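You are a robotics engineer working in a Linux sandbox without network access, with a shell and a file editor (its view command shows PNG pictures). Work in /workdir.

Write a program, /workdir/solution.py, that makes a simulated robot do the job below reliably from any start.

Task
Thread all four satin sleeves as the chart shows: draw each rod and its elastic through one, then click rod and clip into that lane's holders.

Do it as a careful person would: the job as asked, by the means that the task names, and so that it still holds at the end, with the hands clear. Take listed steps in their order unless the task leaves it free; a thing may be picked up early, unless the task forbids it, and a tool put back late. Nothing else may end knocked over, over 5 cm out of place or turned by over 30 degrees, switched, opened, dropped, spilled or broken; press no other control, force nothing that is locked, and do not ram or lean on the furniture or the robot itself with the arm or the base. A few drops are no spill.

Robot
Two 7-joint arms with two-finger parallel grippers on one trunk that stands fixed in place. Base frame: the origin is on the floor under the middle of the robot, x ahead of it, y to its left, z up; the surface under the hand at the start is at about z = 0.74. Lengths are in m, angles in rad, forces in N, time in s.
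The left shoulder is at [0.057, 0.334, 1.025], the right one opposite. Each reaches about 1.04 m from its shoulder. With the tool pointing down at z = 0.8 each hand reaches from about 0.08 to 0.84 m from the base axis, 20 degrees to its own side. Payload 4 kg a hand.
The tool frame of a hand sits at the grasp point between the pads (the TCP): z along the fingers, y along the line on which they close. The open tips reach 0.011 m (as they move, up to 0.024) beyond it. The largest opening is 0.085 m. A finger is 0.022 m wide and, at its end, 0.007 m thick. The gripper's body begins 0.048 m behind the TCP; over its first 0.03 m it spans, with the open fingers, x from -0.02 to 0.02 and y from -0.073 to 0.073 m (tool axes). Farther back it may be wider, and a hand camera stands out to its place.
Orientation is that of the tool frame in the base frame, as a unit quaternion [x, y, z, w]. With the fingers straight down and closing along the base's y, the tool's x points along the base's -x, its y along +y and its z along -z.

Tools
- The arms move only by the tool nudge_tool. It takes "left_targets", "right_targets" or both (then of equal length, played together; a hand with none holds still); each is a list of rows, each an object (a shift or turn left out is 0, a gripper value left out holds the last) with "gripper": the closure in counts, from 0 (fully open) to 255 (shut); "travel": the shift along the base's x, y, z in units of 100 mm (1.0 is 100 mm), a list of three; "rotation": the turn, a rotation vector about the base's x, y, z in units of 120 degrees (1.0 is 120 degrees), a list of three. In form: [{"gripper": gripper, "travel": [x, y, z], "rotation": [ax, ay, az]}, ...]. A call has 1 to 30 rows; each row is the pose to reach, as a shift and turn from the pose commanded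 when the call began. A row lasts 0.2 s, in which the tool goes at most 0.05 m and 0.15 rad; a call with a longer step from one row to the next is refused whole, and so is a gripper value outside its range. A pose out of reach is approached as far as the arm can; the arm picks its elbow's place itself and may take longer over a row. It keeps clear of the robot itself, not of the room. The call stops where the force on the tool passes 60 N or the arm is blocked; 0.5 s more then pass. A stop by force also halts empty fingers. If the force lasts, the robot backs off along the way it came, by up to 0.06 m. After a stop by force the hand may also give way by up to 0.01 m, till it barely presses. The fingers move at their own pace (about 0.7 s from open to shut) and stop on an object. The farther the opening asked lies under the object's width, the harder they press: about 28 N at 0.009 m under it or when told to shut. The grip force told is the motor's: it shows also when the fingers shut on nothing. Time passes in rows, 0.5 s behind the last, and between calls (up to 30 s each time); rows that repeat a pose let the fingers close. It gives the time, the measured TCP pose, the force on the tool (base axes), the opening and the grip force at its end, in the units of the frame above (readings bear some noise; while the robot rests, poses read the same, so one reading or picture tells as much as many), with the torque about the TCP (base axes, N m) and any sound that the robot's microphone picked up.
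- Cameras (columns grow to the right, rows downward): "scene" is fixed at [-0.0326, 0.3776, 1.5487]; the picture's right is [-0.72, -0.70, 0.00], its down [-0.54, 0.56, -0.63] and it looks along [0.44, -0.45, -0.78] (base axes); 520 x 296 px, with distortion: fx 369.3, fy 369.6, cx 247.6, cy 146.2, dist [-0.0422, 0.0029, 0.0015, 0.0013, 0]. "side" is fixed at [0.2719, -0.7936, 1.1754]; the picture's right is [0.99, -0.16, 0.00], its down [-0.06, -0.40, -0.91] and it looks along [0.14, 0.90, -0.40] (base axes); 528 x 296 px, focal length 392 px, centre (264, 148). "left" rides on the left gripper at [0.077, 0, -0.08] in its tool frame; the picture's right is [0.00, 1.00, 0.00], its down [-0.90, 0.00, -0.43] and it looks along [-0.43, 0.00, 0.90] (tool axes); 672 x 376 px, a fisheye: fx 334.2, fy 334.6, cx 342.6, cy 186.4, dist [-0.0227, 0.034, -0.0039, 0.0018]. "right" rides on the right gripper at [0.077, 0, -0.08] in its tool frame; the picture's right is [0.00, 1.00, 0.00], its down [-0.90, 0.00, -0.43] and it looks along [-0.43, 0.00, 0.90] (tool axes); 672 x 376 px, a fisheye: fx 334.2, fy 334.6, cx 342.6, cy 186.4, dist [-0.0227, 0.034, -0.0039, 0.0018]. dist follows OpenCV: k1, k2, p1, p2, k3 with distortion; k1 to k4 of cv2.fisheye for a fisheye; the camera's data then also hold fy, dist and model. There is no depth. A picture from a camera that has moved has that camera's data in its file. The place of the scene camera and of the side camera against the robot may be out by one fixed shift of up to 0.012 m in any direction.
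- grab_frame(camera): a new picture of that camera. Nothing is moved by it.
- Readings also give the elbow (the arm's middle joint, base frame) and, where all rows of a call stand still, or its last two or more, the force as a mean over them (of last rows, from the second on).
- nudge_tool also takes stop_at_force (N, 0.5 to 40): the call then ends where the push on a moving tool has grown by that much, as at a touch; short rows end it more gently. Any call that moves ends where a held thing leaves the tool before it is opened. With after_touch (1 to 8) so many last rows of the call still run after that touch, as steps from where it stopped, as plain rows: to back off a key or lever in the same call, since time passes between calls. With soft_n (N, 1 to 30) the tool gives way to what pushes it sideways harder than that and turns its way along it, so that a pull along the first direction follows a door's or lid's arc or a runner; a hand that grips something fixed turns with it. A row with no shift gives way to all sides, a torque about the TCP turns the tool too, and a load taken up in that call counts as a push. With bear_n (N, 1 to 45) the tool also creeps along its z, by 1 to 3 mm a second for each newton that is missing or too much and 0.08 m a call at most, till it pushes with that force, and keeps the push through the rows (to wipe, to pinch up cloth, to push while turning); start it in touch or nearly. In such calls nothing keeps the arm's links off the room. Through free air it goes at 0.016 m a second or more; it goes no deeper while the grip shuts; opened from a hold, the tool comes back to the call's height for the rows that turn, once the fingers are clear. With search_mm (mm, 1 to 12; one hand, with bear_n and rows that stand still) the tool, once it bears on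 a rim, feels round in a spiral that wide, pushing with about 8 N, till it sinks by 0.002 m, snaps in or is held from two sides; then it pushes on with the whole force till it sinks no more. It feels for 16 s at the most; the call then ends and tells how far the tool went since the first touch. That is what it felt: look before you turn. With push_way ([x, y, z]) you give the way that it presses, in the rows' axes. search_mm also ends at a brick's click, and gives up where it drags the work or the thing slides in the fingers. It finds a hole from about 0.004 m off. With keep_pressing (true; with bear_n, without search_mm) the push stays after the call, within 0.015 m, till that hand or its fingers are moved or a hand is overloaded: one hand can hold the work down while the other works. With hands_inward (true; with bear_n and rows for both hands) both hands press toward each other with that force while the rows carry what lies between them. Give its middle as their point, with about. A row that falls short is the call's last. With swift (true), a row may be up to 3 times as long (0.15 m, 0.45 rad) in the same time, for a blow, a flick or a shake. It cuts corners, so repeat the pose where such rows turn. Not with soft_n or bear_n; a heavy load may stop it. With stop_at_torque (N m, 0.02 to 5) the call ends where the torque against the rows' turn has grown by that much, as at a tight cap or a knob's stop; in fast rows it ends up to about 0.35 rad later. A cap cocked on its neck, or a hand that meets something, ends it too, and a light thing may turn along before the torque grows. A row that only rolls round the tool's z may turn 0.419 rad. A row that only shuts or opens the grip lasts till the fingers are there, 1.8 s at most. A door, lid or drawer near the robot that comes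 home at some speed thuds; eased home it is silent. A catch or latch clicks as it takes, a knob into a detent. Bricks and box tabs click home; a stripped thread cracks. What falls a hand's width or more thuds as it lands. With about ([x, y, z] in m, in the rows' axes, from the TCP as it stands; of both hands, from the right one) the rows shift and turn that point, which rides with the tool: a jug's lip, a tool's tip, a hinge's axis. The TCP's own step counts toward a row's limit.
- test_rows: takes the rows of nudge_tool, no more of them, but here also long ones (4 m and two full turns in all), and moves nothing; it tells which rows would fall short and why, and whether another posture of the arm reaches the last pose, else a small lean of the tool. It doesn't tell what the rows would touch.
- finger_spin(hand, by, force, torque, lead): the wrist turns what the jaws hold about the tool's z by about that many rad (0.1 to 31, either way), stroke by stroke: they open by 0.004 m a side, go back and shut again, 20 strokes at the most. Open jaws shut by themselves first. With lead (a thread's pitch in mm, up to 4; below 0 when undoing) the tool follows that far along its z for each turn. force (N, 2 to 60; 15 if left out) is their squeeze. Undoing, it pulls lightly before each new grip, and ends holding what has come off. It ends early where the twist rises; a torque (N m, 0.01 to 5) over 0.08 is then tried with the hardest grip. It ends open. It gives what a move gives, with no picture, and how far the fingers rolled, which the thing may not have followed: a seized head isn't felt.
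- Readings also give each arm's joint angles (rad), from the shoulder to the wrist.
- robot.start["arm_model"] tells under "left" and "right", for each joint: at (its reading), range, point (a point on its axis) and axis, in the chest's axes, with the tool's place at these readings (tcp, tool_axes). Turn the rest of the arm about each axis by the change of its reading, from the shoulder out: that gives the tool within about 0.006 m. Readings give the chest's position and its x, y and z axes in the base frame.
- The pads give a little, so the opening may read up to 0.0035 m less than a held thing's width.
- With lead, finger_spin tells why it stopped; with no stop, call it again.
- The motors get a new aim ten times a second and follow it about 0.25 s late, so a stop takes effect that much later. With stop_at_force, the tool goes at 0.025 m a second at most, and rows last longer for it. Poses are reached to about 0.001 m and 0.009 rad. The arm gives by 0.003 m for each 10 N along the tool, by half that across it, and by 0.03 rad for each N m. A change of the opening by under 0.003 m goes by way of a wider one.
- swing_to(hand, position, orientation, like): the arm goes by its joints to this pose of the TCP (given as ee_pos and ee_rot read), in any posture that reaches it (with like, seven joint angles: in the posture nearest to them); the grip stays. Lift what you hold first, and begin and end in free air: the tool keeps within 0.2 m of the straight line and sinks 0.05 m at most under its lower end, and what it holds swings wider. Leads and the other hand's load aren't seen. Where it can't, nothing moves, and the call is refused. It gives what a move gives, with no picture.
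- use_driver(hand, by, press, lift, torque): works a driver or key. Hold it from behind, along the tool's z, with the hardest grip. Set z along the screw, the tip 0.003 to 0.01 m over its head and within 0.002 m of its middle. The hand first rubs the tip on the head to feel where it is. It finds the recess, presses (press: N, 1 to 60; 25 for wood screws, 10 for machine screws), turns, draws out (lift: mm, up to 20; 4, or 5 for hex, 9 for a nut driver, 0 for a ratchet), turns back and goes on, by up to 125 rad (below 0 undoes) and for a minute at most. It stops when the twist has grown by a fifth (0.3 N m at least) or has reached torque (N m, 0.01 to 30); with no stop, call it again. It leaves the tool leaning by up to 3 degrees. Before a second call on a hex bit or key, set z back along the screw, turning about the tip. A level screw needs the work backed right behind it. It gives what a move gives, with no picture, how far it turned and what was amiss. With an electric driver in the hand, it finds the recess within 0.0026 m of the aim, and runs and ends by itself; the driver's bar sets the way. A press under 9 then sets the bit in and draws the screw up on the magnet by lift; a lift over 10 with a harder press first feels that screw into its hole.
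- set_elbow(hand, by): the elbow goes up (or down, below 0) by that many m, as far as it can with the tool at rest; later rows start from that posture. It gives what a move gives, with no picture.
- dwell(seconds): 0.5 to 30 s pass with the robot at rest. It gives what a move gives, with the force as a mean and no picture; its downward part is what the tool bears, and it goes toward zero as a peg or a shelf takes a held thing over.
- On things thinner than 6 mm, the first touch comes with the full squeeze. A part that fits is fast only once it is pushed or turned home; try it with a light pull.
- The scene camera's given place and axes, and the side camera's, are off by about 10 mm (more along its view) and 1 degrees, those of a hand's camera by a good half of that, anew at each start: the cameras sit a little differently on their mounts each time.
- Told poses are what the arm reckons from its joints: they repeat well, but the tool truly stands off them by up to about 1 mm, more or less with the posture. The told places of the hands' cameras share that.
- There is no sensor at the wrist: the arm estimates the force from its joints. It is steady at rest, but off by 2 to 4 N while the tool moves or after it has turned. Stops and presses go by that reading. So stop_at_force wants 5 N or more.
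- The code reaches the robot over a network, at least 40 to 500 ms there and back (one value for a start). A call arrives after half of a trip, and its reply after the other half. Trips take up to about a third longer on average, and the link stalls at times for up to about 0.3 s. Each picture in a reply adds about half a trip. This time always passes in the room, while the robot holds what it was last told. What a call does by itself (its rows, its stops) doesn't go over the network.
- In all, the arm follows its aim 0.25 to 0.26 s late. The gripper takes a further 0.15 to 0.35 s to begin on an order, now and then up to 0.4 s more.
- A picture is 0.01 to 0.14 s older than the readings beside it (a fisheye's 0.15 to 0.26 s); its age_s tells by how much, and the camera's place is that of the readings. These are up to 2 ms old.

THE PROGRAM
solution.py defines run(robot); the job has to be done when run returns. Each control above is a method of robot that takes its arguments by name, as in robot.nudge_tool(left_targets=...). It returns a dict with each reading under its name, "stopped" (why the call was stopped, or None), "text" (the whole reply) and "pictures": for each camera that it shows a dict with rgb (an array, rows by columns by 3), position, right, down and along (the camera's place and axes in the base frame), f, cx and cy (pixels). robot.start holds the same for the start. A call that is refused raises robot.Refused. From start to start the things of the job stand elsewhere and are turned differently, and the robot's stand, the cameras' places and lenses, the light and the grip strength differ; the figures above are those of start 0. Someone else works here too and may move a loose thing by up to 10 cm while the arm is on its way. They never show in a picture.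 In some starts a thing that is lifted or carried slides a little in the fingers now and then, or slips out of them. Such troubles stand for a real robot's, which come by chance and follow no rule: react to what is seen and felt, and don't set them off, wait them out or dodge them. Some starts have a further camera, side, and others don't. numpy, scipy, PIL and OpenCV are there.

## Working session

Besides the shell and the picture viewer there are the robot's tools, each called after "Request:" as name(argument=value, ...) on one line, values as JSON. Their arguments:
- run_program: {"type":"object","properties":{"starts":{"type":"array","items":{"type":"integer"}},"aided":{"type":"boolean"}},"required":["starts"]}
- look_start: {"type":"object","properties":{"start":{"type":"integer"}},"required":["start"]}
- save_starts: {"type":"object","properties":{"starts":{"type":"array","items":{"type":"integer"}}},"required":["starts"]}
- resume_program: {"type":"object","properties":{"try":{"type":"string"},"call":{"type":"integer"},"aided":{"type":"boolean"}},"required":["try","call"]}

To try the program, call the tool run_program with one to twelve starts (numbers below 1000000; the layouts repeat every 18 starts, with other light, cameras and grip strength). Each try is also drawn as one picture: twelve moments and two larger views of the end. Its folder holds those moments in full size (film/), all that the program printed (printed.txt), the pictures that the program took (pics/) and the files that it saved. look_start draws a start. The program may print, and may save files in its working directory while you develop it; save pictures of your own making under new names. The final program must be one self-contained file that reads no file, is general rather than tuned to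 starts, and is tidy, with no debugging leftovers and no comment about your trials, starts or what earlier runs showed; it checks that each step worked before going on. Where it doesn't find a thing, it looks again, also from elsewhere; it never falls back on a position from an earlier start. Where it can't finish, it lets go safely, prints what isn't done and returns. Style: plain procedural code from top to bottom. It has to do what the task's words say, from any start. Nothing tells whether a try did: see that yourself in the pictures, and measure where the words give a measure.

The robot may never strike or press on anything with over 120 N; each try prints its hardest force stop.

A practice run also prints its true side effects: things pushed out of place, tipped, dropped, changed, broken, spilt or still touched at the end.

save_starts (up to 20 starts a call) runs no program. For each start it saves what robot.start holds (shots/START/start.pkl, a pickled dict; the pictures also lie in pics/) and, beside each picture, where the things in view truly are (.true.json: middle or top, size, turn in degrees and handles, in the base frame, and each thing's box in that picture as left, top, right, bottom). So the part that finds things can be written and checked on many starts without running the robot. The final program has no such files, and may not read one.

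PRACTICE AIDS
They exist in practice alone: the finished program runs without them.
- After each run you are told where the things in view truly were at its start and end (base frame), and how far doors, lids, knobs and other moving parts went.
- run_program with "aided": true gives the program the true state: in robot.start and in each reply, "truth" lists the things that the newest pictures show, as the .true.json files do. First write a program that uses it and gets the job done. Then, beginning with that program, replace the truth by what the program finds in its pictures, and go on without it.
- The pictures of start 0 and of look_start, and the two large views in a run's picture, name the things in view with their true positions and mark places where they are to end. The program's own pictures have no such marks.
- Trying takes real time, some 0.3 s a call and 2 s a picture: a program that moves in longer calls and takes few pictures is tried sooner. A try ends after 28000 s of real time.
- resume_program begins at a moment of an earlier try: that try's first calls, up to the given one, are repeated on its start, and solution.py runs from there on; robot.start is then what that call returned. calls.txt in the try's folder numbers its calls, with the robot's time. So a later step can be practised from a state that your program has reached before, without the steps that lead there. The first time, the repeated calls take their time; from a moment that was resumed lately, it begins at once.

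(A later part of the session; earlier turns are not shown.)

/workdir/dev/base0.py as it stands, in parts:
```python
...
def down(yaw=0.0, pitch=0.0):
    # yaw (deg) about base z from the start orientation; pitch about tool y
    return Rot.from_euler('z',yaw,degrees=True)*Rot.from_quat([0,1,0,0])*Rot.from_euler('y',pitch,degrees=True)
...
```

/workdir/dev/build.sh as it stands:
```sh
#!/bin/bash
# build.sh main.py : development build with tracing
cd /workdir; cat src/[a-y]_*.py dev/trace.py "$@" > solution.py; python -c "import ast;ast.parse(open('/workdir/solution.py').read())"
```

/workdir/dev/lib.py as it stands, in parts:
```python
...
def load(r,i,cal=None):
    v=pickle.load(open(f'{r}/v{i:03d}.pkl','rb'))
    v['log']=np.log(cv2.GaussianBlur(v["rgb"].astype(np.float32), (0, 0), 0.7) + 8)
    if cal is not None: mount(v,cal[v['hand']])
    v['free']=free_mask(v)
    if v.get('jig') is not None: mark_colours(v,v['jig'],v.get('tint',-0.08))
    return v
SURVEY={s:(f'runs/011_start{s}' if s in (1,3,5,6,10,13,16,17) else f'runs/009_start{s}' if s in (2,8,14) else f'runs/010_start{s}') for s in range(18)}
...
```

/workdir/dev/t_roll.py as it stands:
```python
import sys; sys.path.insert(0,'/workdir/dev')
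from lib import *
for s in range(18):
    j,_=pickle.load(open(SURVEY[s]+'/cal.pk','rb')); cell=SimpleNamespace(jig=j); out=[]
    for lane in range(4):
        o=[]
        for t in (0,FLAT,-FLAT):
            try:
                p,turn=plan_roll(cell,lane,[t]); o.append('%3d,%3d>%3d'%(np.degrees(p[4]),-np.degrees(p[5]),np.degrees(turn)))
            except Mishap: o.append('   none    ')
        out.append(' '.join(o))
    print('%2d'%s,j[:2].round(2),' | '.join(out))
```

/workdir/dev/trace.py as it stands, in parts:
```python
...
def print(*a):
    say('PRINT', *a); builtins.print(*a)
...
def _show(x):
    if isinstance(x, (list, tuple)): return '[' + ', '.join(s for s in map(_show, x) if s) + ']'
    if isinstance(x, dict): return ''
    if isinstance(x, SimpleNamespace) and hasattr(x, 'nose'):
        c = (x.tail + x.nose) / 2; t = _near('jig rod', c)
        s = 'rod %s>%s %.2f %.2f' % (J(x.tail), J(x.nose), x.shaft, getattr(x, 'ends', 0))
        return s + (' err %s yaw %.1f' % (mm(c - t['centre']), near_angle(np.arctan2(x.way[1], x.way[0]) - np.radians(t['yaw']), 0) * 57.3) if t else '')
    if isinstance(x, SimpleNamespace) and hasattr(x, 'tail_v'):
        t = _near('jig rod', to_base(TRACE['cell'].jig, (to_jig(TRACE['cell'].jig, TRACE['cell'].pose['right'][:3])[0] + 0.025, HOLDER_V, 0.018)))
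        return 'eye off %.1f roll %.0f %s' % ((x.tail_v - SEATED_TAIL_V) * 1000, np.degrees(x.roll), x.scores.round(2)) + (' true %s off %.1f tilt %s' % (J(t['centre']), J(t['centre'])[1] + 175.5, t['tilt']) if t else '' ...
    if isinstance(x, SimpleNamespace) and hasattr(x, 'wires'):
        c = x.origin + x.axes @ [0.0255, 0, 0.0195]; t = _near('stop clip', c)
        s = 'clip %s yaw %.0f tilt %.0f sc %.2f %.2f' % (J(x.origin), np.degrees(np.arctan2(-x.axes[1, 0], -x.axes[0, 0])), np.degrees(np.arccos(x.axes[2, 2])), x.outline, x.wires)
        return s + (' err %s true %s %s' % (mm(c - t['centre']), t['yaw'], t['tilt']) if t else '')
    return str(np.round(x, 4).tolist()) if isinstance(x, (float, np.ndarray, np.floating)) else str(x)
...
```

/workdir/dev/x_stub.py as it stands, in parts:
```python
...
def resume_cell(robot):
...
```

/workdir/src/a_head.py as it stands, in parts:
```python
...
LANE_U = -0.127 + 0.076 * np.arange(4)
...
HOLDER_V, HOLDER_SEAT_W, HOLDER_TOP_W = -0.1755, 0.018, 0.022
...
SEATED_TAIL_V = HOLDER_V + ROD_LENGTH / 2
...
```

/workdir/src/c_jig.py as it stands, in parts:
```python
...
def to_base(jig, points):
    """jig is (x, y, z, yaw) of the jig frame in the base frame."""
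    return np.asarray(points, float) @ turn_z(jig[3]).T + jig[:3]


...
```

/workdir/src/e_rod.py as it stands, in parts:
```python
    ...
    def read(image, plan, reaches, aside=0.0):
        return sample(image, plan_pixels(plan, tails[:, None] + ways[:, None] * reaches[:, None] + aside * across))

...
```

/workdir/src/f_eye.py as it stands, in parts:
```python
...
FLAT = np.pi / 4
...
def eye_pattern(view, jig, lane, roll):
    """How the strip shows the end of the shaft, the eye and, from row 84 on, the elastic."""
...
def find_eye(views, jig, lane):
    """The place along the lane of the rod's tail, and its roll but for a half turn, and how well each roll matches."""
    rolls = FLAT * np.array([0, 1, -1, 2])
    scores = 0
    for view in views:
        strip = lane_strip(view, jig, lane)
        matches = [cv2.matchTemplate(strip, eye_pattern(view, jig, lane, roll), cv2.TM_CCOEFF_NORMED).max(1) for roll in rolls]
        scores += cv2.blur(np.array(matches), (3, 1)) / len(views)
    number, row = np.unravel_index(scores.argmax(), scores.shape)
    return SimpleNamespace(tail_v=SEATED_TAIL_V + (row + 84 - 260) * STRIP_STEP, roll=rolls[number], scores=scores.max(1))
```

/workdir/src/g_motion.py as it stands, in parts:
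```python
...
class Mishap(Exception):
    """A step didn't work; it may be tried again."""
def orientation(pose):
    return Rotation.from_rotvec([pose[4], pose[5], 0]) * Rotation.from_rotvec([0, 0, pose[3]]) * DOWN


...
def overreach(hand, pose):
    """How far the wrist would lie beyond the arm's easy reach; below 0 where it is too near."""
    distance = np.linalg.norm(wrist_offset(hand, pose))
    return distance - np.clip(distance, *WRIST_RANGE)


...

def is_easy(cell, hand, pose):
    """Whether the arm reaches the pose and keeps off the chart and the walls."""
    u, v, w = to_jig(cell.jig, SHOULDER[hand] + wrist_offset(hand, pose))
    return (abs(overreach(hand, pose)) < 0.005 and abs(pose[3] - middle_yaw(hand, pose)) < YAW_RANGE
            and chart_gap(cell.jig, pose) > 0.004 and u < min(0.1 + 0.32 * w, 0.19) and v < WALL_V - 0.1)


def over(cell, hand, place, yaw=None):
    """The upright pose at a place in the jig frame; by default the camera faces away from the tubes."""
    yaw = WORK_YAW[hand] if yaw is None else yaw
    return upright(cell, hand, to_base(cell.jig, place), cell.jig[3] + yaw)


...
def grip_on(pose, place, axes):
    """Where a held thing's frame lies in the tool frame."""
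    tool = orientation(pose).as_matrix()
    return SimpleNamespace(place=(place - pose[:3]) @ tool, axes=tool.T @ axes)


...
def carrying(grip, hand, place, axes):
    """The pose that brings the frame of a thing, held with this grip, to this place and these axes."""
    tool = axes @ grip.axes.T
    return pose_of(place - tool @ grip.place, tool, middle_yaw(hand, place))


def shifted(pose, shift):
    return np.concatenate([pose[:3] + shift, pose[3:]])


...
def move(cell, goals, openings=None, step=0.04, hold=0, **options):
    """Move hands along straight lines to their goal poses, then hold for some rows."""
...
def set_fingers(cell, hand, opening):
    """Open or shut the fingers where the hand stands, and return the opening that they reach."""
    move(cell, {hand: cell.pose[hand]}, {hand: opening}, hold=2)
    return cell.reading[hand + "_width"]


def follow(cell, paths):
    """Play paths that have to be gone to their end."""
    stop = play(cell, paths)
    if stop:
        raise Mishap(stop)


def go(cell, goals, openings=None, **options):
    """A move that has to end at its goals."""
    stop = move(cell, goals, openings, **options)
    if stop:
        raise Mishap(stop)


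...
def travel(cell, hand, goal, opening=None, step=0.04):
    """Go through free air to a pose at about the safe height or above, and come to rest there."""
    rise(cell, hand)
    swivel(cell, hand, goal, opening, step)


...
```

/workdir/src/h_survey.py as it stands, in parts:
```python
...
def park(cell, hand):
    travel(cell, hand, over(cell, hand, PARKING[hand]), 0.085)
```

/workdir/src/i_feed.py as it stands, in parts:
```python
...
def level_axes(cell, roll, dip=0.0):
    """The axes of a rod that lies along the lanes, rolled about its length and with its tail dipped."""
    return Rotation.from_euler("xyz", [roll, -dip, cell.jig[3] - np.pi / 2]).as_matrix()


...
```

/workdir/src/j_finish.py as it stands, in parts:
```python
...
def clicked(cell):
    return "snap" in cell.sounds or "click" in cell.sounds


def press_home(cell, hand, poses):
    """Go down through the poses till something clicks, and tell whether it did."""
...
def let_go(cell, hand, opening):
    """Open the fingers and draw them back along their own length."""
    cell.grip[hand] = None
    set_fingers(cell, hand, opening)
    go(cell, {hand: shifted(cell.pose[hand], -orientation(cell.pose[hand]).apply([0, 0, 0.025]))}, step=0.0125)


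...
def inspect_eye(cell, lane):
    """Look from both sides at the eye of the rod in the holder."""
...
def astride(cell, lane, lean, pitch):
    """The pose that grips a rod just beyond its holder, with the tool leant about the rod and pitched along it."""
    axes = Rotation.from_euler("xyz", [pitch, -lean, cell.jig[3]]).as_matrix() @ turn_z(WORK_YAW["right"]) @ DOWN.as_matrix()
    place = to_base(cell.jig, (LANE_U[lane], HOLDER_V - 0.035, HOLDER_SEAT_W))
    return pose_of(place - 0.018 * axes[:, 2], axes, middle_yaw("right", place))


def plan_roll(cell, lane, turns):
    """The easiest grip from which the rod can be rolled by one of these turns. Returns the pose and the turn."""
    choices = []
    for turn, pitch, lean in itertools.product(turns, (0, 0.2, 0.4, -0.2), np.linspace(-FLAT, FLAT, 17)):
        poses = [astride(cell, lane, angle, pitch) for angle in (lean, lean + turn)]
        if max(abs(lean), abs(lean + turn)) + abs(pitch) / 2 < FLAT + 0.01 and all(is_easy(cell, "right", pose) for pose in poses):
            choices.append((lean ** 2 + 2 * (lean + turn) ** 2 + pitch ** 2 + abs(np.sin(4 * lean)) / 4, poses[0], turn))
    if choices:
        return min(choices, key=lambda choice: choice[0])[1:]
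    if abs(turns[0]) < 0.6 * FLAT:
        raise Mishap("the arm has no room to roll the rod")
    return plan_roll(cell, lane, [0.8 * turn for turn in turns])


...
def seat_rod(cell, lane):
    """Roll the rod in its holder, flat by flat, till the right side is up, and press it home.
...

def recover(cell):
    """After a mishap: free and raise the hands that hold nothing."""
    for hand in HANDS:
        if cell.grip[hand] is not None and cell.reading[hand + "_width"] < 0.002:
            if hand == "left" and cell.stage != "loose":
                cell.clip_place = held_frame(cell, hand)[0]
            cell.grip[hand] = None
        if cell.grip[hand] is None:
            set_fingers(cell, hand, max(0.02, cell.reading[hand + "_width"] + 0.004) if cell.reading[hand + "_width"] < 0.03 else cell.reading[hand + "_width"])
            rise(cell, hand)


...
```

```bash
cd /workdir; python - <<'E'
s=open('src/g_motion.py').read()
s=s.replace('''def is_easy(cell, hand, pose):
    """Whether the arm reaches the pose and keeps off the chart and the walls."""''','''def is_easy(cell, hand, pose, slack=0.005):
    """Whether the arm reaches the pose and keeps off the chart and the walls."""''').replace("(abs(overreach(hand, pose)) < 0.005 and","(-slack < overreach(hand, pose) < 0.005 and")
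open('src/g_motion.py','w').write(s)
s=open('src/j_finish.py').read()
s=s.replace('''        if max(abs(lean), abs(lean + turn)) + abs(pitch) / 2 < FLAT + 0.01 and all(is_easy(cell, "right", pose) for pose in poses):
            choices.append((lean ** 2 + 2 * (lean + turn) ** 2 + pitch ** 2 + abs(np.sin(4 * lean)) / 4, poses[0], turn))''','''        clear = max(abs(lean), abs(lean + turn)) + abs(pitch) / 2 < FLAT + 0.01
        if clear and all(is_easy(cell, "right", pose, 0.028) for pose in poses):
            strain = sum(abs(overreach("right", pose)) for pose in poses)
            choices.append((lean ** 2 + 2 * (lean + turn) ** 2 + pitch ** 2 + abs(np.sin(4 * lean)) / 4 + 30 * strain, poses[0], turn))''')
s=s.replace("if abs(turns[0]) < 0.6 * FLAT:","if abs(turns[0]) < 0.7 * FLAT:")
open('src/j_finish.py','w').write(s)
E
python dev/t_roll.py | awk 'NR==1||NR==3||NR==8||NR==10||NR==14||NR==18'
cat > dev/x_seat.py <<'E'

def run(robot):
    cell = resume_cell(robot)
    seat_rod(cell, 3)
    park(cell, 'right')
E
dev/build.sh dev/x_stub.py dev/x_seat.py
```

```text
 0 [ 0.42 -0.15]   0, -5>  0  12,-38> 36   0, -5>-36 |   0,  0>  0   0,-39> 45   0,  5>-45 |   0,  0>  0   0,-28> 45  11, 22>-45 |   0,  0>  0   0,-11> 45   0, 33>-45
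 2 [ 0.37 -0.24]  22,  0>  0  23,-32> 45  23, 10>-45 |   0,  0>  0  11,-38> 45  24, 26>-45 |   0,  0>  0   0,-28> 45  12, 22>-45 |   0,  0>  0  11,-11> 45  12, 38>-45
 7 [ 0.37 -0.16]  11,-10>  0   0,-44> 36  22,  0>-28 |   0,  0>  0  12,-38> 45  22, 10>-45 |   0,  0>  0  24,-26> 45  23, 21>-45 |   0,  0>  0  23,-10> 45  23, 32>-45
 9 [ 0.38 -0.13]  11,-11>  0   0,-44> 36   0,-11>-28 |   0,  0>  0  12,-38> 45  11,  5>-45 |   0,  0>  0  23,-26> 45  23, 15>-45 |   0,  0>  0  23,-10> 45  24, 31>-45
13 [ 0.38 -0.09] -11,-11>  0   0,-44> 36   0,-11>-28 |   0,  0>  0 -12,-38> 45 -11,  5>-45 |   0,  0>  0 -11,-27> 45 -11, 16>-45 |   0,  0>  0  23,-10> 45  24, 31>-45
17 [ 0.37 -0.06] -11,-10>  0   0,-44> 36 -11, -5>-28 |   0,  0>  0 -12,-38> 45 -11,  5>-45 |   0,  0>  0 -12,-27> 45 -11, 16>-45 |   0,  0>  0 -11,-10> 45 -11, 33>-45
```

Request:
resume_program(try="022_start0", call=110, aided=true)

```text
start 0: the program ran to its end; ended at 249 s after 42 calls; force stops 0; side effects: none; picture: runs/029_start0/film.png
truly, at the start (base frame, m): elastic cord middle [0.305, 0.106, 0.755]; stop clip middle [0.298, 0.175, 0.771], turned -90.0 degrees; jig rod middle [0.292, -0.011, 0.766], turned -90.0 degrees; elastic cord middle [0.361, 0.16, 0.753]; stop clip middle [0.412, 0.257, 0.759], turned -169.0 degrees; jig rod middle [0.368, -0.011, 0.766], turned -90.0 degrees; elastic cord middle [0.361, 0.141, 0.757]; stop clip middle [0.295, 0.238, 0.765], turned -129.0 degrees; jig rod middle [0.444, -0.009, 0.767], turned -90.0 degrees; elastic cord middle [0.581, 0.102, 0.754]; stop clip middle [0.605, 0.121, 0.766], turned -1.0 degrees; jig rod middle [0.52, -0.011, 0.766], turned -90.0 degrees; threading jig middle [0.419, -0.146, 0.773], turned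 -90.0 degrees; threading chart middle [0.647, -0.13, 0.886], turned -90.0 degrees
truly, at the end (base frame, m): elastic cord middle [0.305, 0.106, 0.755]; stop clip middle [0.298, 0.175, 0.771], turned -90.0 degrees; jig rod middle [0.292, -0.011, 0.766], turned -90.0 degrees; elastic cord middle [0.361, 0.161, 0.753]; stop clip middle [0.412, 0.257, 0.759], turned -169.0 degrees; jig rod middle [0.368, -0.011, 0.766], turned -90.0 degrees; elastic cord middle [0.361, 0.142, 0.758]; stop clip middle [0.295, 0.238, 0.765], turned -128.0 degrees; jig rod middle [0.444, -0.009, 0.766], turned -90.0 degrees; elastic cord middle [0.525, -0.149, 0.773]; stop clip middle [0.558, -0.055, 0.778], turned -90.0 degrees; jig rod middle [0.52, -0.321, 0.771], turned -90.0 degrees; threading chart middle [0.647, -0.13, 0.886], turned -90.0 degrees; threading jig middle [0.419, -0.146, 0.773], turned -90.0 degrees
```

```bash
cd /workdir; cut -c1-170 runs/029_start0/log.txt
```

```text
   . 187.1 r [107.2, -125.8, 59.2] [-149.0, 0.0, 0.0] F [-0.3, -0.4, 0.0] w 0.0853 e -0.14  
   . view 0 right
   . 191.2 r [76.2, -140.6, 59.9] [-46.0, 0.0, 0.0] F [1.2, -2.0, -1.5] w 0.0853 e -0.24  
   . view 1 right
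  = fit_jig [[419.0, -145.3, 752.1, 0.1], 0.8904]
  = find_eye eye off 11.2 roll -45 [0.83 0.7  0.95 0.85] true [101.0, -164.7, 17.9] off 10.8 tilt 45
> roll_rod 3
   . 193.2 r [75.4, -140.5, 110.3] [-46.0, 0.0, 0.0] F [0.2, -1.8, -2.7] w 0.0853 e -0.24  
   . 195.3 r [109.5, -210.5, 74.6] [-90.0, -0.0, 11.0] F [-0.9, -1.4, -1.4] w 0.0128 e -0.24  
   . 196.3 r [109.7, -210.7, 60.0] [-90.0, -0.0, 11.0] F [-1.1, -1.5, 0.2] w 0.0128 e -0.25  
   . 198.3 r [104.5, -210.9, 34.7] [-90.0, -0.0, 11.0] F [-0.1, 0.2, -0.8] w 0.0128 e -0.25  
   . 200.0 r [104.5, -210.7, 35.8] [-90.0, -0.0, 11.0] F [-0.6, -0.5, 0.8] w 0.0053 e -0.25  
   . 202.9 r [90.9, -221.8, 35.8] [-90.0, 0.0, -34.0] F [1.0, 0.6, -1.1] w 0.0048 e -0.21  
> press_rod 3
   . 203.8 r [91.0, -221.9, 34.8] [-90.0, 0.0, -34.0] F [0.9, 0.9, 0.1] w 0.0048 e -0.21  
   . 205.2 r [91.9, -221.8, 32.8] [-90.0, -1.0, -34.0] F [0.2, 0.5, 2.2] w 0.0048 e -0.2  
   . 206.6 r [92.3, -221.6, 32.5] [-90.0, -1.0, -34.0] F [1.4, -0.5, 6.0] w 0.0048 e -0.2  
   . 207.5 r [90.0, -220.9, 34.2] [-90.0, 0.0, -39.0] F [0.8, 0.6, 0.3] w 0.0048 e -0.22  
   . 209.0 r [90.3, -220.2, 32.0] [-90.0, -1.0, -39.0] F [1.6, -2.3, 2.5] w 0.0048 e -0.21  
   . 210.4 r [90.3, -220.0, 31.6] [-90.0, -1.0, -39.0] F [1.5, -0.9, 5.4] w 0.0048 e -0.22  
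   . 211.8 r [92.0, -223.2, 35.3] [-90.0, 0.0, -29.0] F [-0.5, 0.1, 0.7] w 0.0048 e -0.21  
   . 213.1 r [92.9, -223.2, 33.4] [-90.0, -1.0, -29.0] F [3.1, -0.4, 0.9] w 0.0048 e -0.2  
   . 214.6 r [93.2, -223.4, 32.9] [-90.0, -1.0, -29.0] F [-0.5, 0.6, 6.1] w 0.0048 e -0.2  
   . 215.5 r [90.9, -221.6, 34.4] [-90.0, 0.0, -34.0] F [0.4, 1.0, 1.5] w 0.0048 e -0.21  
   . 216.5 r [91.5, -221.8, 33.2] [-90.0, 0.0, -34.0] F [1.1, 0.4, 2.7] w 0.0048 e -0.21  
   . 218.2 r [90.9, -221.5, 32.5] [-90.0, 0.0, -34.0] F [0.4, -0.7, 0.2] w 0.012 e -0.21  
   . 219.6 r [77.5, -222.2, 53.2] [-90.0, 0.0, -34.0] F [-0.4, 1.0, 0.1] w 0.012 e -0.21  
   . 220.9 r [77.2, -221.8, 109.6] [-90.0, 0.0, -34.0] F [1.0, -0.2, 0.2] w 0.012 e -0.21  
   . 222.5 r [87.5, -189.8, 92.7] [-110.0, 0.0, -22.0] F [-0.2, 1.3, 1.1] w 0.0848 e -0.2  
   . 224.0 r [96.7, -157.3, 76.1] [-129.0, 0.0, -11.0] F [-2.0, 0.4, 1.0] w 0.0853 e -0.17  
   . 225.6 r [107.5, -125.3, 59.5] [-149.0, 0.0, 0.0] F [-1.7, 1.5, 0.6] w 0.0853 e -0.13  
   . view 2 right
   . 229.6 r [76.3, -140.7, 59.2] [-46.0, 0.0, 0.0] F [0.5, -0.8, -1.2] w 0.0853 e -0.23  
   . view 3 right
  = fit_jig [[419.1, -145.3, 752.1, -0.3], 0.8548]
  = find_eye eye off -0.3 roll 0 [0.95 0.81 0.8  0.88] true [99.9, -175.7, 19.9] off -0.2 tilt 0
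> roll_rod 3
   . 231.5 r [76.0, -140.7, 110.0] [-46.0, 0.0, 0.0] F [-0.4, -0.7, -0.5] w 0.0853 e -0.23  
   . 233.7 r [101.2, -211.1, 74.9] [-90.0, 0.0, 0.0] F [-0.4, 1.2, 0.3] w 0.0137 e -0.23  
   . 234.6 r [100.7, -210.0, 59.8] [-90.0, 0.0, 0.0] F [-0.5, 0.9, -0.5] w 0.0137 e -0.23  
   . 236.6 r [101.2, -210.2, 35.5] [-90.0, 0.0, 0.0] F [0.8, 0.2, 0.7] w 0.0137 e -0.23  
   . 238.3 r [101.2, -210.3, 35.6] [-90.0, 0.0, 0.0] F [0.3, -0.2, 0.4] w 0.0048 e -0.23  
   . 240.7 r [101.2, -210.1, 38.4] [-90.0, 0.0, 0.0] F [0.2, -0.4, 0.9] w 0.0048 e -0.23  
> press_rod 3
   . 241.7 r [101.0, -210.1, 37.2] [-90.0, 0.0, 0.0] F [-0.6, -1.8, -0.2] w 0.0048 e -0.23  
   . 243.1 r [101.1, -210.1, 34.4] [-90.0, -1.0, 0.0] F [0.5, 1.7, 0.4] w 0.0048 e -0.23  ['heard: snap']
   . 244.8 r [101.1, -209.9, 34.4] [-90.0, -1.0, 0.0] F [1.2, 1.3, 0.7] w 0.016 e -0.22  
   . 246.2 r [101.1, -209.2, 59.6] [-90.0, -1.0, 0.0] F [1.2, 0.5, -0.2] w 0.016 e -0.22  
   . 247.6 r [100.7, -209.3, 109.6] [-90.0, -1.0, 0.0] F [0.9, 0.7, 0.3] w 0.016 e -0.22  
   . 249.3 r [0.2, -290.0, 148.9] [-90.0, 0.0, 0.0] F [0.7, 1.3, -0.7] w 0.0853 e -0.25  
```

```bash
cd /workdir; python - <<'E'
s=open('src/j_finish.py').read()
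a=s.index('def plan_roll'); b=s.index('def recover')
s=s[:a]+'''def plan_roll(cell, lane, steps):
    """The easiest way to roll the rod by one of these numbers of flats. The pads settle on the flats nearest to them.

    Returns the step, the pose to grip at, and by how much the rod is short of its next flat at first and at last.
    """
    choices = []
    for pitch in np.linspace(-0.6, 0.6, 9):
        stances = []
        for flat, offset in itertools.product((-1, 0, 1), (0, -0.1, 0.1, -0.2, 0.2)):
            lean = flat * FLAT + offset
            pose = astride(cell, lane, lean, pitch)
            if abs(lean) + abs(pitch) / 2 < FLAT + 0.01 and is_easy(cell, "right", pose, 0.028):
                cost = 0.3 * lean ** 2 + abs(offset) + 0.5 * pitch ** 2 + 30 * abs(overreach("right", pose))
                stances.append(SimpleNamespace(flat=flat, offset=offset, pose=pose, cost=cost))
        for first, last in itertools.product(stances, stances):
            step = last.flat - first.flat
            if step in steps and (step or last.offset == 0):
                choices.append((first.cost + 1.5 * last.cost, step, first.pose, first.offset - step * FLAT, last.offset))
    if not choices:
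        raise Mishap("the arm has no room to roll the rod")
    return min(choices, key=lambda choice: choice[0])[1:]


def seated_rod(cell, lane, height, along=0.0, roll=0.0, dip=0.0):
    """The pose that holds the rod this high over its seat; with a dip its tail is lower."""
    tail = to_base(cell.jig, (LANE_U[lane], SEATED_TAIL_V + along, HOLDER_SEAT_W + height - 0.11 * dip))
    return carrying(cell.grip["right"], "right", tail, level_axes(cell, roll, dip))


def roll_rod(cell, lane, eye, steps):
    """Take the rod in its holder, centre it and roll it. Returns the step taken and the roll that is left over."""
    step, pose, first_roll, last_roll = plan_roll(cell, lane, steps)
    back = -orientation(pose).apply([0, 0, 1])
    travel(cell, "right", shifted(pose, back * 0.025 + [0, 0, 0.015]), 0.013)
    go(cell, {"right": shifted(pose, back * 0.025)})
    go(cell, {"right": pose}, step=0.005, stop_at_force=8)
    if not 0.003 < set_fingers(cell, "right", 0) < 0.0065:
        raise Mishap("the fingers didn't close on the rod alone")
    cell.grip["right"] = grip_on(pose, to_base(cell.jig, (LANE_U[lane], eye.tail_v, HOLDER_SEAT_W)), level_axes(cell, first_roll))
    stations = np.linspace([eye.tail_v - SEATED_TAIL_V, first_roll], [0, last_roll], 8 if step else 4)
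    follow(cell, {"right": [seated_rod(cell, lane, 0.003, along, roll) for along, roll in stations]})
    return step, last_roll


def press_rod(cell, lane):
    """Press the held rod into its holder, and tell whether it clicked."""
    for along, roll in ((0, 0), (0.0015, 0.07), (-0.0015, -0.07)):
        go(cell, {"right": seated_rod(cell, lane, 0.002, along, roll)})
        if press_home(cell, "right", [seated_rod(cell, lane, -depth, along, roll, 0.02) for depth in (0.001, 0.0035)]):
            return True
    go(cell, {"right": seated_rod(cell, lane, 0.002)})
    return False


def seat_rod(cell, lane):
    """Roll the rod in its holder, flat by flat, till the right side is up, and press it home.

    Its eye looks the same from below, so a rod that lies flat and doesn't click is taken to be upside down.
    """
    flats, misses = 0, 0
    for _ in range(16):
        eye = inspect_eye(cell, lane)
        flats = (eye.flats + 4 * round((flats - eye.flats) / 4) + 4) % 8 - 4
        step, roll = roll_rod(cell, lane, eye, (1, -1) if flats == -4 else (-np.sign(flats),))
        flats += step
        if flats == 0 and roll == 0 and press_rod(cell, lane):
            let_go(cell, "right", 0.016)
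            return
        move(cell, {"right": seated_rod(cell, lane, 0, roll=roll)})
        let_go(cell, "right", 0.012)
        misses += step == 0
        if misses == 2:
            flats, misses = 4, 0
    raise Mishap("the rod doesn't click into its holder")


'''+s[b:]
open('src/j_finish.py','w').write(s)
s=open('src/f_eye.py').read()
s=s.replace("    rolls = FLAT * np.array([0, 1, -1, 2])\n    scores = 0\n","    flats, scores = (0, 1, -1, 2), 0\n").replace("eye_pattern(view, jig, lane, roll), cv2.TM_CCOEFF_NORMED).max(1) for roll in rolls]","eye_pattern(view, jig, lane, flat * FLAT), cv2.TM_CCOEFF_NORMED).max(1) for flat in flats]").replace("roll=rolls[number]","flats=flats[number]")
open('src/f_eye.py','w').write(s)
s=open('dev/trace.py').read()
s=s.replace("np.degrees(x.roll)","x.flats * 45")
open('dev/trace.py','w').write(s)
E
cat > dev/t_roll.py <<'E'
import sys; sys.path.insert(0,'/workdir/dev')
from lib import *
for s in range(18):
    j,_=pickle.load(open(SURVEY[s]+'/cal.pk','rb')); cell=SimpleNamespace(jig=j); out=[]
    for lane in range(4):
        o=[]
        for t in (0,1,-1):
            try:
                st,p,a,b=plan_roll(cell,lane,[t]); o.append('%3d,%3d>%3d'%(np.degrees(p[4]),-np.degrees(p[5]),np.degrees(-p[5]+b-a)))
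            except Mishap: o.append('   none    ')
        out.append(' '.join(o))
    if s in (0,1,2,7,8,9,13,17) or 'none' in ''.join(out): print('%2d'%s,j[:2].round(2),' | '.join(out))
E
python dev/t_roll.py; dev/build.sh
```

```text
 0 [ 0.42 -0.15]  25,  0>  0   0,-44> -5   0, -5>-44 |   0,  0>  0   0,-39>  0   0,  0>-39 |   0,  0>  0    none        none     |   0,  0>  0   0,  0> 33   0, 33>  0
 1 [ 0.52 -0.07]   0,  0>  0   0,-44>  0   0,  0>-45 |   0,  0>  0   0,-39>  0   0,  0>-39 |   0,  0>  0   0,  0> 39   0, 39>  0 |   0,  0>  0   0,  0> 45   0, 44>  0
 2 [ 0.37 -0.24]  17,  0>  0  17,-32>  0   0,-11>-44 |   0,  0>  0   0,-39>  0   0,  0>-39 |   0,  0>  0  17,  0> 33  18, 32> -1 |   0,  0>  0   8,  0> 33   9, 33>  0
 3 [ 0.43 -0.13] -25,  0>  0   0,-44> -5   0, -5>-44 |   0,  0>  0   0,-39>  0   0,  0>-39 |   0,  0>  0    none        none     |   0,  0>  0   0,  0> 33   0, 33>  0
 7 [ 0.37 -0.16]  34,  0>  0  18,-32>-10   8,-11>-39 |   0,  0>  0   0,-39>  0   0,  0>-39 |   0,  0>  0    none        none     |   0,  0>  0  17,  0> 33  17, 32>  0
 8 [ 0.53 -0.18]   0,  0>  0   0,-44>  0   0,  0>-45 |   0,  0>  0   0,-39>  0   0,  0>-39 |   0,  0>  0   0,  0> 39   0, 39>  0 |   0,  0>  0   0,  0> 45   0, 44>  0
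 9 [ 0.38 -0.13]  34,  0>  0   9,-39>-11   8,-11>-39 |   0,  0>  0   0,-39>  0   0,  0>-39 |   0,  0>  0    none        none     |   0,  0>  0  17,  0> 33  18, 32> -1
13 [ 0.38 -0.09] -34,  0>  0  -9,-38>-11  -8,-11>-39 |   0,  0>  0   0,-39>  0   0,  0>-39 |   0,  0>  0    none        none     |   0,  0>  0 -17,  0> 33 -18, 32> -1
14 [ 0.43 -0.13] -25,  0>  0   0,-44> -5   0, -5>-44 |   0,  0>  0   0,-39>  0   0,  0>-39 |   0,  0>  0    none        none     |   0,  0>  0   0,  0> 33   0, 33>  0
17 [ 0.37 -0.06] -25,  0>  0 -18,-32> -4   0,-11>-44 |   0,  0>  0   0,-39>  0   0,  0>-39 |   0,  0>  0    none        none     |   0,  0>  0 -17,  0> 33 -17, 32>  0
```

```bash
cd /workdir; sed -i 's/(0, -0.1, 0.1, -0.2, 0.2)):/np.arange(-3, 4) * 0.1):/' src/j_finish.py; python dev/t_roll.py; dev/build.sh
```

```text
 0 [ 0.42 -0.15]  25,  0>  0   0,-44> -5   0, -5>-44 |   0,  0>  0   0,-39>  0   0,  0>-39 |   0,  0>  0   0,-27>  0   0,  0>-27 |   0,  0>  0   0,  0> 33   0, 33>  0
 1 [ 0.52 -0.07]   0,  0>  0   0,-44>  0   0,  0>-45 |   0,  0>  0   0,-39>  0   0,  0>-39 |   0,  0>  0   0,  0> 39   0, 39>  0 |   0,  0>  0   0,  0> 45   0, 44>  0
 2 [ 0.37 -0.24]  17,  0>  0  17,-32>  0   0,-11>-44 |   0,  0>  0   0,-39>  0   0,  0>-39 |   0,  0>  0   0,-27>  0  18, 32> -1 |   0,  0>  0   8,  0> 33   9, 33>  0
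 7 [ 0.37 -0.16]  34,  0>  0   0,-44>-17   0,-17>-44 |   0,  0>  0   0,-39>  0   0,  0>-39 |   0,  0>  0   0,-27>  0   0,  0>-27 |   0,  0>  0   8,  0> 27   8, 27>  0
 8 [ 0.53 -0.18]   0,  0>  0   0,-44>  0   0,  0>-45 |   0,  0>  0   0,-39>  0   0,  0>-39 |   0,  0>  0   0,  0> 39   0, 39>  0 |   0,  0>  0   0,  0> 45   0, 44>  0
 9 [ 0.38 -0.13]  34,  0>  0   9,-39>-11   0,-17>-44 |   0,  0>  0   0,-39>  0   0,  0>-39 |   0,  0>  0   0,-27>  0   0,  0>-27 |   0,  0>  0  -8,  0> 27  -8, 27>  0
13 [ 0.38 -0.09] -34,  0>  0  -9,-38>-11  -8,-11>-39 |   0,  0>  0   0,-39>  0   0,  0>-39 |   0,  0>  0   0,-27>  0   0,  0>-27 |   0,  0>  0 -17,  0> 33  -8, 27>  0
17 [ 0.37 -0.06] -25,  0>  0 -18,-32> -4   0,-11>-44 |   0,  0>  0   0,-39>  0   0,  0>-39 |   0,  0>  0   0,-27>  0   0,  0>-27 |   0,  0>  0   0,  0> 27   0, 27>  0
```

```bash
cd /workdir; sed -i 's/choices.append((first.cost + 1.5 \* last.cost, step, first.pose, first.offset - step \* FLAT, last.offset))/cost = first.cost + 1.5 * last.cost + 8 * last.offset ** 2\n                choices.append((cost, step, first.pose, first.offset - step * FLAT, last.offset))/' src/j_finish.py; python dev/t_roll.py; dev/build.sh
```

```text
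 0 [ 0.42 -0.15]  25,  0>  0   0,-44> -5   0, -5>-44 |   0,  0>  0   0,-39>  0   0,  0>-39 |   0,  0>  0   0,-27>  0 -26, 25> -1 |   0,  0>  0   0,  0> 33   0, 33>  0
 1 [ 0.52 -0.07]   0,  0>  0   0,-44>  0   0,  0>-45 |   0,  0>  0   0,-39>  0  -9, 27>  0 |   0,  0>  0   0,-27>  0   0, 39>  0 |   0,  0>  0   0,  0> 45   0, 44>  0
 2 [ 0.37 -0.24]  17,  0>  0  17,-32>  0   0,-11>-44 |   0,  0>  0   0,-39>  0   0,  0>-39 |   0,  0>  0   0,-27>  0  18, 32> -1 |   0,  0>  0   8,  0> 39   9, 33>  0
 7 [ 0.37 -0.16]  34,  0>  0  35,-23>  3   0,-17>-44 |   0,  0>  0   0,-39>  0   0,  0>-39 |   0,  0>  0   0,-27>  0  35, 24> -3 |   0,  0>  0  17,  0> 33   8, 27>  0
 8 [ 0.53 -0.18]   0,  0>  0   0,-44>  0   0,  0>-45 |   0,  0>  0   0,-39>  0   0, 27>  0 |   0,  0>  0   0,-27>  0   0, 39>  0 |   0,  0>  0   0,  0> 45   0, 44>  0
 9 [ 0.38 -0.13]  34,  0>  0  35,-24>  3   0,-17>-44 |   0,  0>  0   0,-39>  0   0,  0>-39 |   0,  0>  0   0,-27>  0 -35, 24> -3 |   0,  0>  0  17,  0> 33  -8, 27>  0
13 [ 0.38 -0.09] -34,  0>  0 -35,-24>  3   0,-17>-44 |   0,  0>  0   0,-39>  0   0,  0>-39 |   0,  0>  0   0,-27>  0 -26, 25> -1 |   0,  0>  0 -17,  0> 33  -8, 27>  0
17 [ 0.37 -0.06] -25,  0>  0 -27,-25>  2   0,-11>-44 |   0,  0>  0   0,-39>  0   0,  0>-39 |   0,  0>  0   0,-27>  0 -26, 26> -1 |   0,  0>  0 -17,  0> 33   0, 27>  0
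```

Request:
run_program(starts=[0,2,3,7,8,10], aided=true)

```text
start 0: the program ran to its end; ended at 698 s after 420 calls; force stops 0; side effects: none; picture: runs/030_start0/film.png
truly, at the start (base frame, m): elastic cord middle [0.305, 0.106, 0.755]; stop clip middle [0.298, 0.175, 0.771], turned -90.0 degrees; jig rod middle [0.292, -0.011, 0.766], turned -90.0 degrees; elastic cord middle [0.361, 0.16, 0.753]; stop clip middle [0.412, 0.257, 0.759], turned -169.0 degrees; jig rod middle [0.368, -0.011, 0.766], turned -90.0 degrees; elastic cord middle [0.361, 0.141, 0.757]; stop clip middle [0.295, 0.238, 0.765], turned -129.0 degrees; jig rod middle [0.444, -0.009, 0.767], turned -90.0 degrees; elastic cord middle [0.581, 0.102, 0.754]; stop clip middle [0.605, 0.121, 0.766], turned -1.0 degrees; jig rod middle [0.52, -0.011, 0.766], turned -90.0 degrees; threading jig middle [0.419, -0.146, 0.773], turned -90.0 degrees; threading chart middle [0.647, -0.13, 0.886], turned -90.0 degrees
truly, at the end (base frame, m): elastic cord middle [0.304, -0.148, 0.772]; stop clip middle [0.33, -0.055, 0.778], turned -90.0 degrees; jig rod middle [0.292, -0.321, 0.771], turned -90.0 degrees; elastic cord middle [0.378, -0.148, 0.771]; stop clip middle [0.406, -0.055, 0.778], turned -90.0 degrees; jig rod middle [0.368, -0.321, 0.771], turned -90.0 degrees; elastic cord middle [0.454, -0.148, 0.771]; stop clip middle [0.482, -0.055, 0.778], turned -90.0 degrees; jig rod middle [0.444, -0.321, 0.771], turned -90.0 degrees; elastic cord middle [0.525, -0.149, 0.773]; stop clip middle [0.558, -0.055, 0.778], turned -90.0 degrees; jig rod middle [0.52, -0.321, 0.771], turned -90.0 degrees; threading jig middle [0.419, -0.146, 0.773], turned -90.0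 degrees; threading chart middle [0.647, -0.13, 0.886], turned -90.0 degrees

start 2: the program ran to its end; ended at 783 s after 606 calls; force stops 0; side effects: none; picture: runs/030_start2/film.png
truly, at the start (base frame, m): elastic cord middle [0.26, 0.028, 0.755]; stop clip middle [0.3, 0.092, 0.771], turned 179.0 degrees; jig rod middle [0.244, -0.104, 0.766], turned -89.0 degrees; elastic cord middle [0.321, 0.073, 0.753]; stop clip middle [0.268, 0.169, 0.759], turned 4.0 degrees; jig rod middle [0.32, -0.103, 0.766], turned -89.0 degrees; elastic cord middle [0.453, 0.072, 0.753]; stop clip middle [0.541, 0.145, 0.759], turned 144.0 degrees; jig rod middle [0.396, -0.102, 0.766], turned -89.0 degrees; elastic cord middle [0.464, 0.049, 0.755]; stop clip middle [0.441, 0.164, 0.759], turned -119.0 degrees; jig rod middle [0.472, -0.101, 0.766], turned -89.0 degrees; threading chart middle [0.597, -0.23, 0.886], turned -90.0 degrees; threading jig middle [0.374, -0.238, 0.773], turned -89.0 degrees
truly, at the end (base frame, m): elastic cord middle [0.256, -0.077, 0.758]; stop clip middle [0.289, 0.005, 0.771], turned -133.0 degrees; jig rod middle [0.246, -0.211, 0.782], turned -89.0 degrees; elastic cord middle [0.328, -0.248, 0.784]; stop clip middle [0.36, -0.213, 0.766], turned -176.0 degrees; jig rod middle [0.325, -0.413, 0.771], turned -89.0 degrees; elastic cord middle [0.41, -0.239, 0.771]; stop clip middle [0.435, -0.146, 0.778], turned -89.0 degrees; jig rod middle [0.401, -0.412, 0.771], turned -89.0 degrees; elastic cord middle [0.485, -0.25, 0.773]; stop clip middle [0.511, -0.145, 0.778], turned -89.0 degrees; jig rod middle [0.477, -0.411, 0.771], turned -89.0 degrees; threading jig middle [0.374, -0.238, 0.773], turned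 -89.0 degrees; threading chart middle [0.597, -0.23, 0.886], turned -90.0 degrees
white lane: stopped in row 2 (left hand): the arm was blocked (upper arm on something outside); the commanded pose is now the measured one
yellow lane: the clip doesn't click into its tray
yellow lane: the clip doesn't click into its tray
yellow lane: the clip doesn't click into its tray
yellow lane: the clip isn't in the hand as it should be
red lane: the fingers didn't close on the rod alone
red lane: the rod's nose isn't to be seen
red lane: the rod's nose isn't to be seen
red lane: the rod's nose isn't to be seen
red lane: the rod's nose isn't to be seen
red lane: the rod's nose isn't to be seen
red lane: the rod's nose isn't to be seen
red lane: the rod's nose isn't to be seen
not done: red lane

start 3: the program ran to its end; ended at 507 s after 306 calls; force stops 1, the hardest at 60 N; side effects: none; picture: runs/030_start3/film.png
truly, at the start (base frame, m): elastic cord middle [0.321, 0.145, 0.755]; stop clip middle [0.342, 0.259, 0.765], turned -83.0 degrees; jig rod middle [0.302, 0.005, 0.766], turned -90.0 degrees; elastic cord middle [0.391, 0.122, 0.755]; stop clip middle [0.384, 0.191, 0.771], turned -90.0 degrees; jig rod middle [0.378, 0.005, 0.766], turned -90.0 degrees; elastic cord middle [0.42, 0.178, 0.758]; stop clip middle [0.411, 0.253, 0.765], turned -179.0 degrees; jig rod middle [0.454, 0.005, 0.766], turned -90.0 degrees; elastic cord middle [0.523, 0.136, 0.755]; stop clip middle [0.498, 0.215, 0.772], turned -135.0 degrees; jig rod middle [0.53, 0.005, 0.766], turned -90.0 degrees; threading chart middle [0.647, -0.13, 0.886], turned -90.0 degrees; threading jig middle [0.43, -0.13, 0.773], turned -90.0 degrees
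truly, at the end (base frame, m): elastic cord middle [0.326, 0.126, 0.755]; stop clip middle [0.343, 0.24, 0.759], turned -90.0 degrees; jig rod middle [0.306, -0.022, 0.766], turned -91.0 degrees; elastic cord middle [0.395, 0.095, 0.755]; stop clip middle [0.389, 0.162, 0.771], turned -91.0 degrees; jig rod middle [0.381, -0.022, 0.766], turned -91.0 degrees; elastic cord middle [0.456, -0.05, 0.772]; stop clip middle [0.493, 0.014, 0.765], turned 156.0 degrees; jig rod middle [0.461, -0.235, 0.773], turned -82.0 degrees; elastic cord middle [0.528, -0.158, 0.772]; stop clip middle [0.499, -0.051, 0.776], turned -100.0 degrees; jig rod middle [0.529, -0.336, 0.771], turned -91.0 degrees; threading jig middle [0.431, -0.16, 0.773], turned -91.0 degrees; threading chart middle [0.647, -0.13, 0.886], turned -90.0 degrees
blue lane: the clip isn't in the hand as it should be
blue lane: the jig has moved
blue lane: the jig has moved
blue lane: the fingers met something beside the rod
blue lane: the fingers met something beside the rod
blue lane: the fingers met something beside the rod
blue lane: the fingers met something beside the rod
blue lane: stopped in row 2 (right hand): the force on the tool passed its limit at 60 N (the readings are from after the stop); the commanded pose is now the measured one
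not done: blue lane

start 7: the program ran to its end; ended at 823 s after 452 calls; force stops 0; side effects: none; picture: runs/030_start7/film.png
truly, at the start (base frame, m): elastic cord middle [0.252, 0.124, 0.754]; stop clip middle [0.241, 0.245, 0.759], turned -101.0 degrees; jig rod middle [0.247, -0.024, 0.766], turned -91.0 degrees; elastic cord middle [0.359, 0.132, 0.753]; stop clip middle [0.404, 0.207, 0.77], turned 101.0 degrees; jig rod middle [0.323, -0.025, 0.766], turned -91.0 degrees; elastic cord middle [0.458, 0.076, 0.755]; stop clip middle [0.572, 0.099, 0.764], turned -150.0 degrees; jig rod middle [0.399, -0.026, 0.766], turned -91.0 degrees; elastic cord middle [0.521, 0.144, 0.752]; stop clip middle [0.51, 0.205, 0.77], turned 38.0 degrees; jig rod middle [0.475, -0.027, 0.766], turned -91.0 degrees; threading chart middle [0.597, -0.18, 0.886], turned -90.0 degrees; threading jig middle [0.373, -0.161, 0.773], turned -91.0 degrees
truly, at the end (base frame, m): elastic cord middle [0.258, -0.162, 0.772]; stop clip middle [0.284, -0.069, 0.778], turned -90.0 degrees; jig rod middle [0.244, -0.335, 0.77], turned -91.0 degrees; elastic cord middle [0.332, -0.162, 0.771]; stop clip middle [0.36, -0.07, 0.778], turned -91.0 degrees; jig rod middle [0.32, -0.335, 0.771], turned -91.0 degrees; elastic cord middle [0.407, -0.164, 0.772]; stop clip middle [0.436, -0.071, 0.778], turned -91.0 degrees; jig rod middle [0.396, -0.336, 0.771], turned -90.0 degrees; elastic cord middle [0.478, -0.157, 0.772]; stop clip middle [0.512, -0.071, 0.778], turned -91.0 degrees; jig rod middle [0.472, -0.337, 0.771], turned -91.0 degrees; threading jig middle [0.373, -0.161, 0.773], turned -91.0 degrees; threading chart middle [0.597, -0.18, 0.886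], turned -90.0 degrees
red lane: stopped in row 7 (left hand): the force on the tool changed by as much as was asked; the commanded pose now lies on the row's line, as far along as the tool got
red lane: the rod doesn't lie in its holder
red lane: the rod's nose isn't to be seen
red lane: the rod's nose isn't to be seen
red lane: the rod's nose isn't to be seen
red lane: the rod's nose isn't to be seen
red lane: the rod's nose isn't to be seen
red lane: the rod's nose isn't to be seen
not done: red lane

start 8: the program ran to its end; ended at 745 s after 435 calls; force stops 0; side effects: none; picture: runs/030_start8/film.png
truly, at the start (base frame, m): elastic cord middle [0.415, 0.072, 0.755]; stop clip middle [0.408, 0.141, 0.771], turned -90.0 degrees; jig rod middle [0.402, -0.045, 0.766], turned -90.0 degrees; elastic cord middle [0.511, 0.118, 0.755]; stop clip middle [0.49, 0.161, 0.771], turned 36.0 degrees; jig rod middle [0.478, -0.045, 0.766], turned -90.0 degrees; elastic cord middle [0.543, 0.135, 0.753]; stop clip middle [0.567, 0.188, 0.77], turned 103.0 degrees; jig rod middle [0.554, -0.045, 0.766], turned -90.0 degrees; elastic cord middle [0.669, 0.108, 0.754]; stop clip middle [0.717, 0.16, 0.765], turned 89.0 degrees; jig rod middle [0.63, -0.045, 0.766], turned -90.0 degrees; threading jig middle [0.53, -0.18, 0.773], turned -90.0 degrees; threading chart middle [0.747, -0.18, 0.886], turned -90.0 degrees
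truly, at the end (base frame, m): elastic cord middle [0.414, -0.183, 0.772]; stop clip middle [0.44, -0.089, 0.778], turned -91.0 degrees; jig rod middle [0.402, -0.355, 0.771], turned -90.0 degrees; elastic cord middle [0.487, -0.182, 0.772]; stop clip middle [0.516, -0.089, 0.778], turned -90.0 degrees; jig rod middle [0.478, -0.355, 0.771], turned -90.0 degrees; elastic cord middle [0.568, -0.182, 0.774]; stop clip middle [0.592, -0.089, 0.778], turned -90.0 degrees; jig rod middle [0.554, -0.355, 0.771], turned -90.0 degrees; elastic cord middle [0.644, -0.182, 0.772]; stop clip middle [0.668, -0.089, 0.778], turned -90.0 degrees; jig rod middle [0.63, -0.355, 0.771], turned -90.0 degrees; threading jig middle [0.53, -0.18, 0.773], turned -90.0 degrees; threading chart middle [0.747, -0.18, 0.886], turned -90.0 degrees

start 10: the program ran to its end; ended at 142 s after 110 calls; force stops 0; side effects: none; picture: runs/030_start10/film.png
truly, at the start (base frame, m): elastic cord middle [0.506, 0.086, 0.755]; stop clip middle [0.629, 0.089, 0.759], turned 116.0 degrees; jig rod middle [0.313, 0.052, 0.754], turned -177.0 degrees; elastic cord middle [0.382, 0.09, 0.755]; stop clip middle [0.405, 0.174, 0.771], turned -173.0 degrees; jig rod middle [0.378, -0.045, 0.766], turned -90.0 degrees; elastic cord middle [0.538, 0.109, 0.753]; stop clip middle [0.605, 0.175, 0.768], turned 12.0 degrees; jig rod middle [0.454, -0.045, 0.766], turned -90.0 degrees; elastic cord middle [0.421, 0.118, 0.755]; stop clip middle [0.338, 0.216, 0.748], turned -84.0 degrees; jig rod middle [0.56, -0.007, 0.754], turned -56.0 degrees; threading jig middle [0.429, -0.18, 0.773], turned -90.0 degrees; threading chart middle [0.647, -0.18, 0.886], turned -90.0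 degrees
truly, at the end (base frame, m): elastic cord middle [0.502, 0.002, 0.76]; stop clip middle [0.433, 0.091, 0.775], turned -83.0 degrees; jig rod middle [0.53, -0.147, 0.782], turned -90.0 degrees; elastic cord middle [0.382, 0.09, 0.755]; stop clip middle [0.405, 0.174, 0.771], turned -174.0 degrees; jig rod middle [0.378, -0.045, 0.766], turned -90.0 degrees; elastic cord middle [0.538, 0.111, 0.754]; stop clip middle [0.605, 0.175, 0.768], turned 12.0 degrees; jig rod middle [0.454, -0.045, 0.766], turned -90.0 degrees; elastic cord middle [0.42, 0.115, 0.755]; stop clip middle [0.338, 0.216, 0.748], turned -84.0 degrees; jig rod middle [0.56, -0.007, 0.754], turned -56.0 degrees; threading jig middle [0.429, -0.18, 0.773], turned -90.0 degrees; threading chart middle [0.647, -0.18, 0.886], turned -90.0 degrees
white lane: the rod's nose isn't to be seen
white lane: the rod's nose isn't to be seen
white lane: the rod's nose isn't to be seen
white lane: the rod's nose isn't to be seen
white lane: the rod's nose isn't to be seen
white lane: the rod's nose isn't to be seen
white lane: the rod's nose isn't to be seen
white lane: the rod's nose isn't to be seen
not done: white lane
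```

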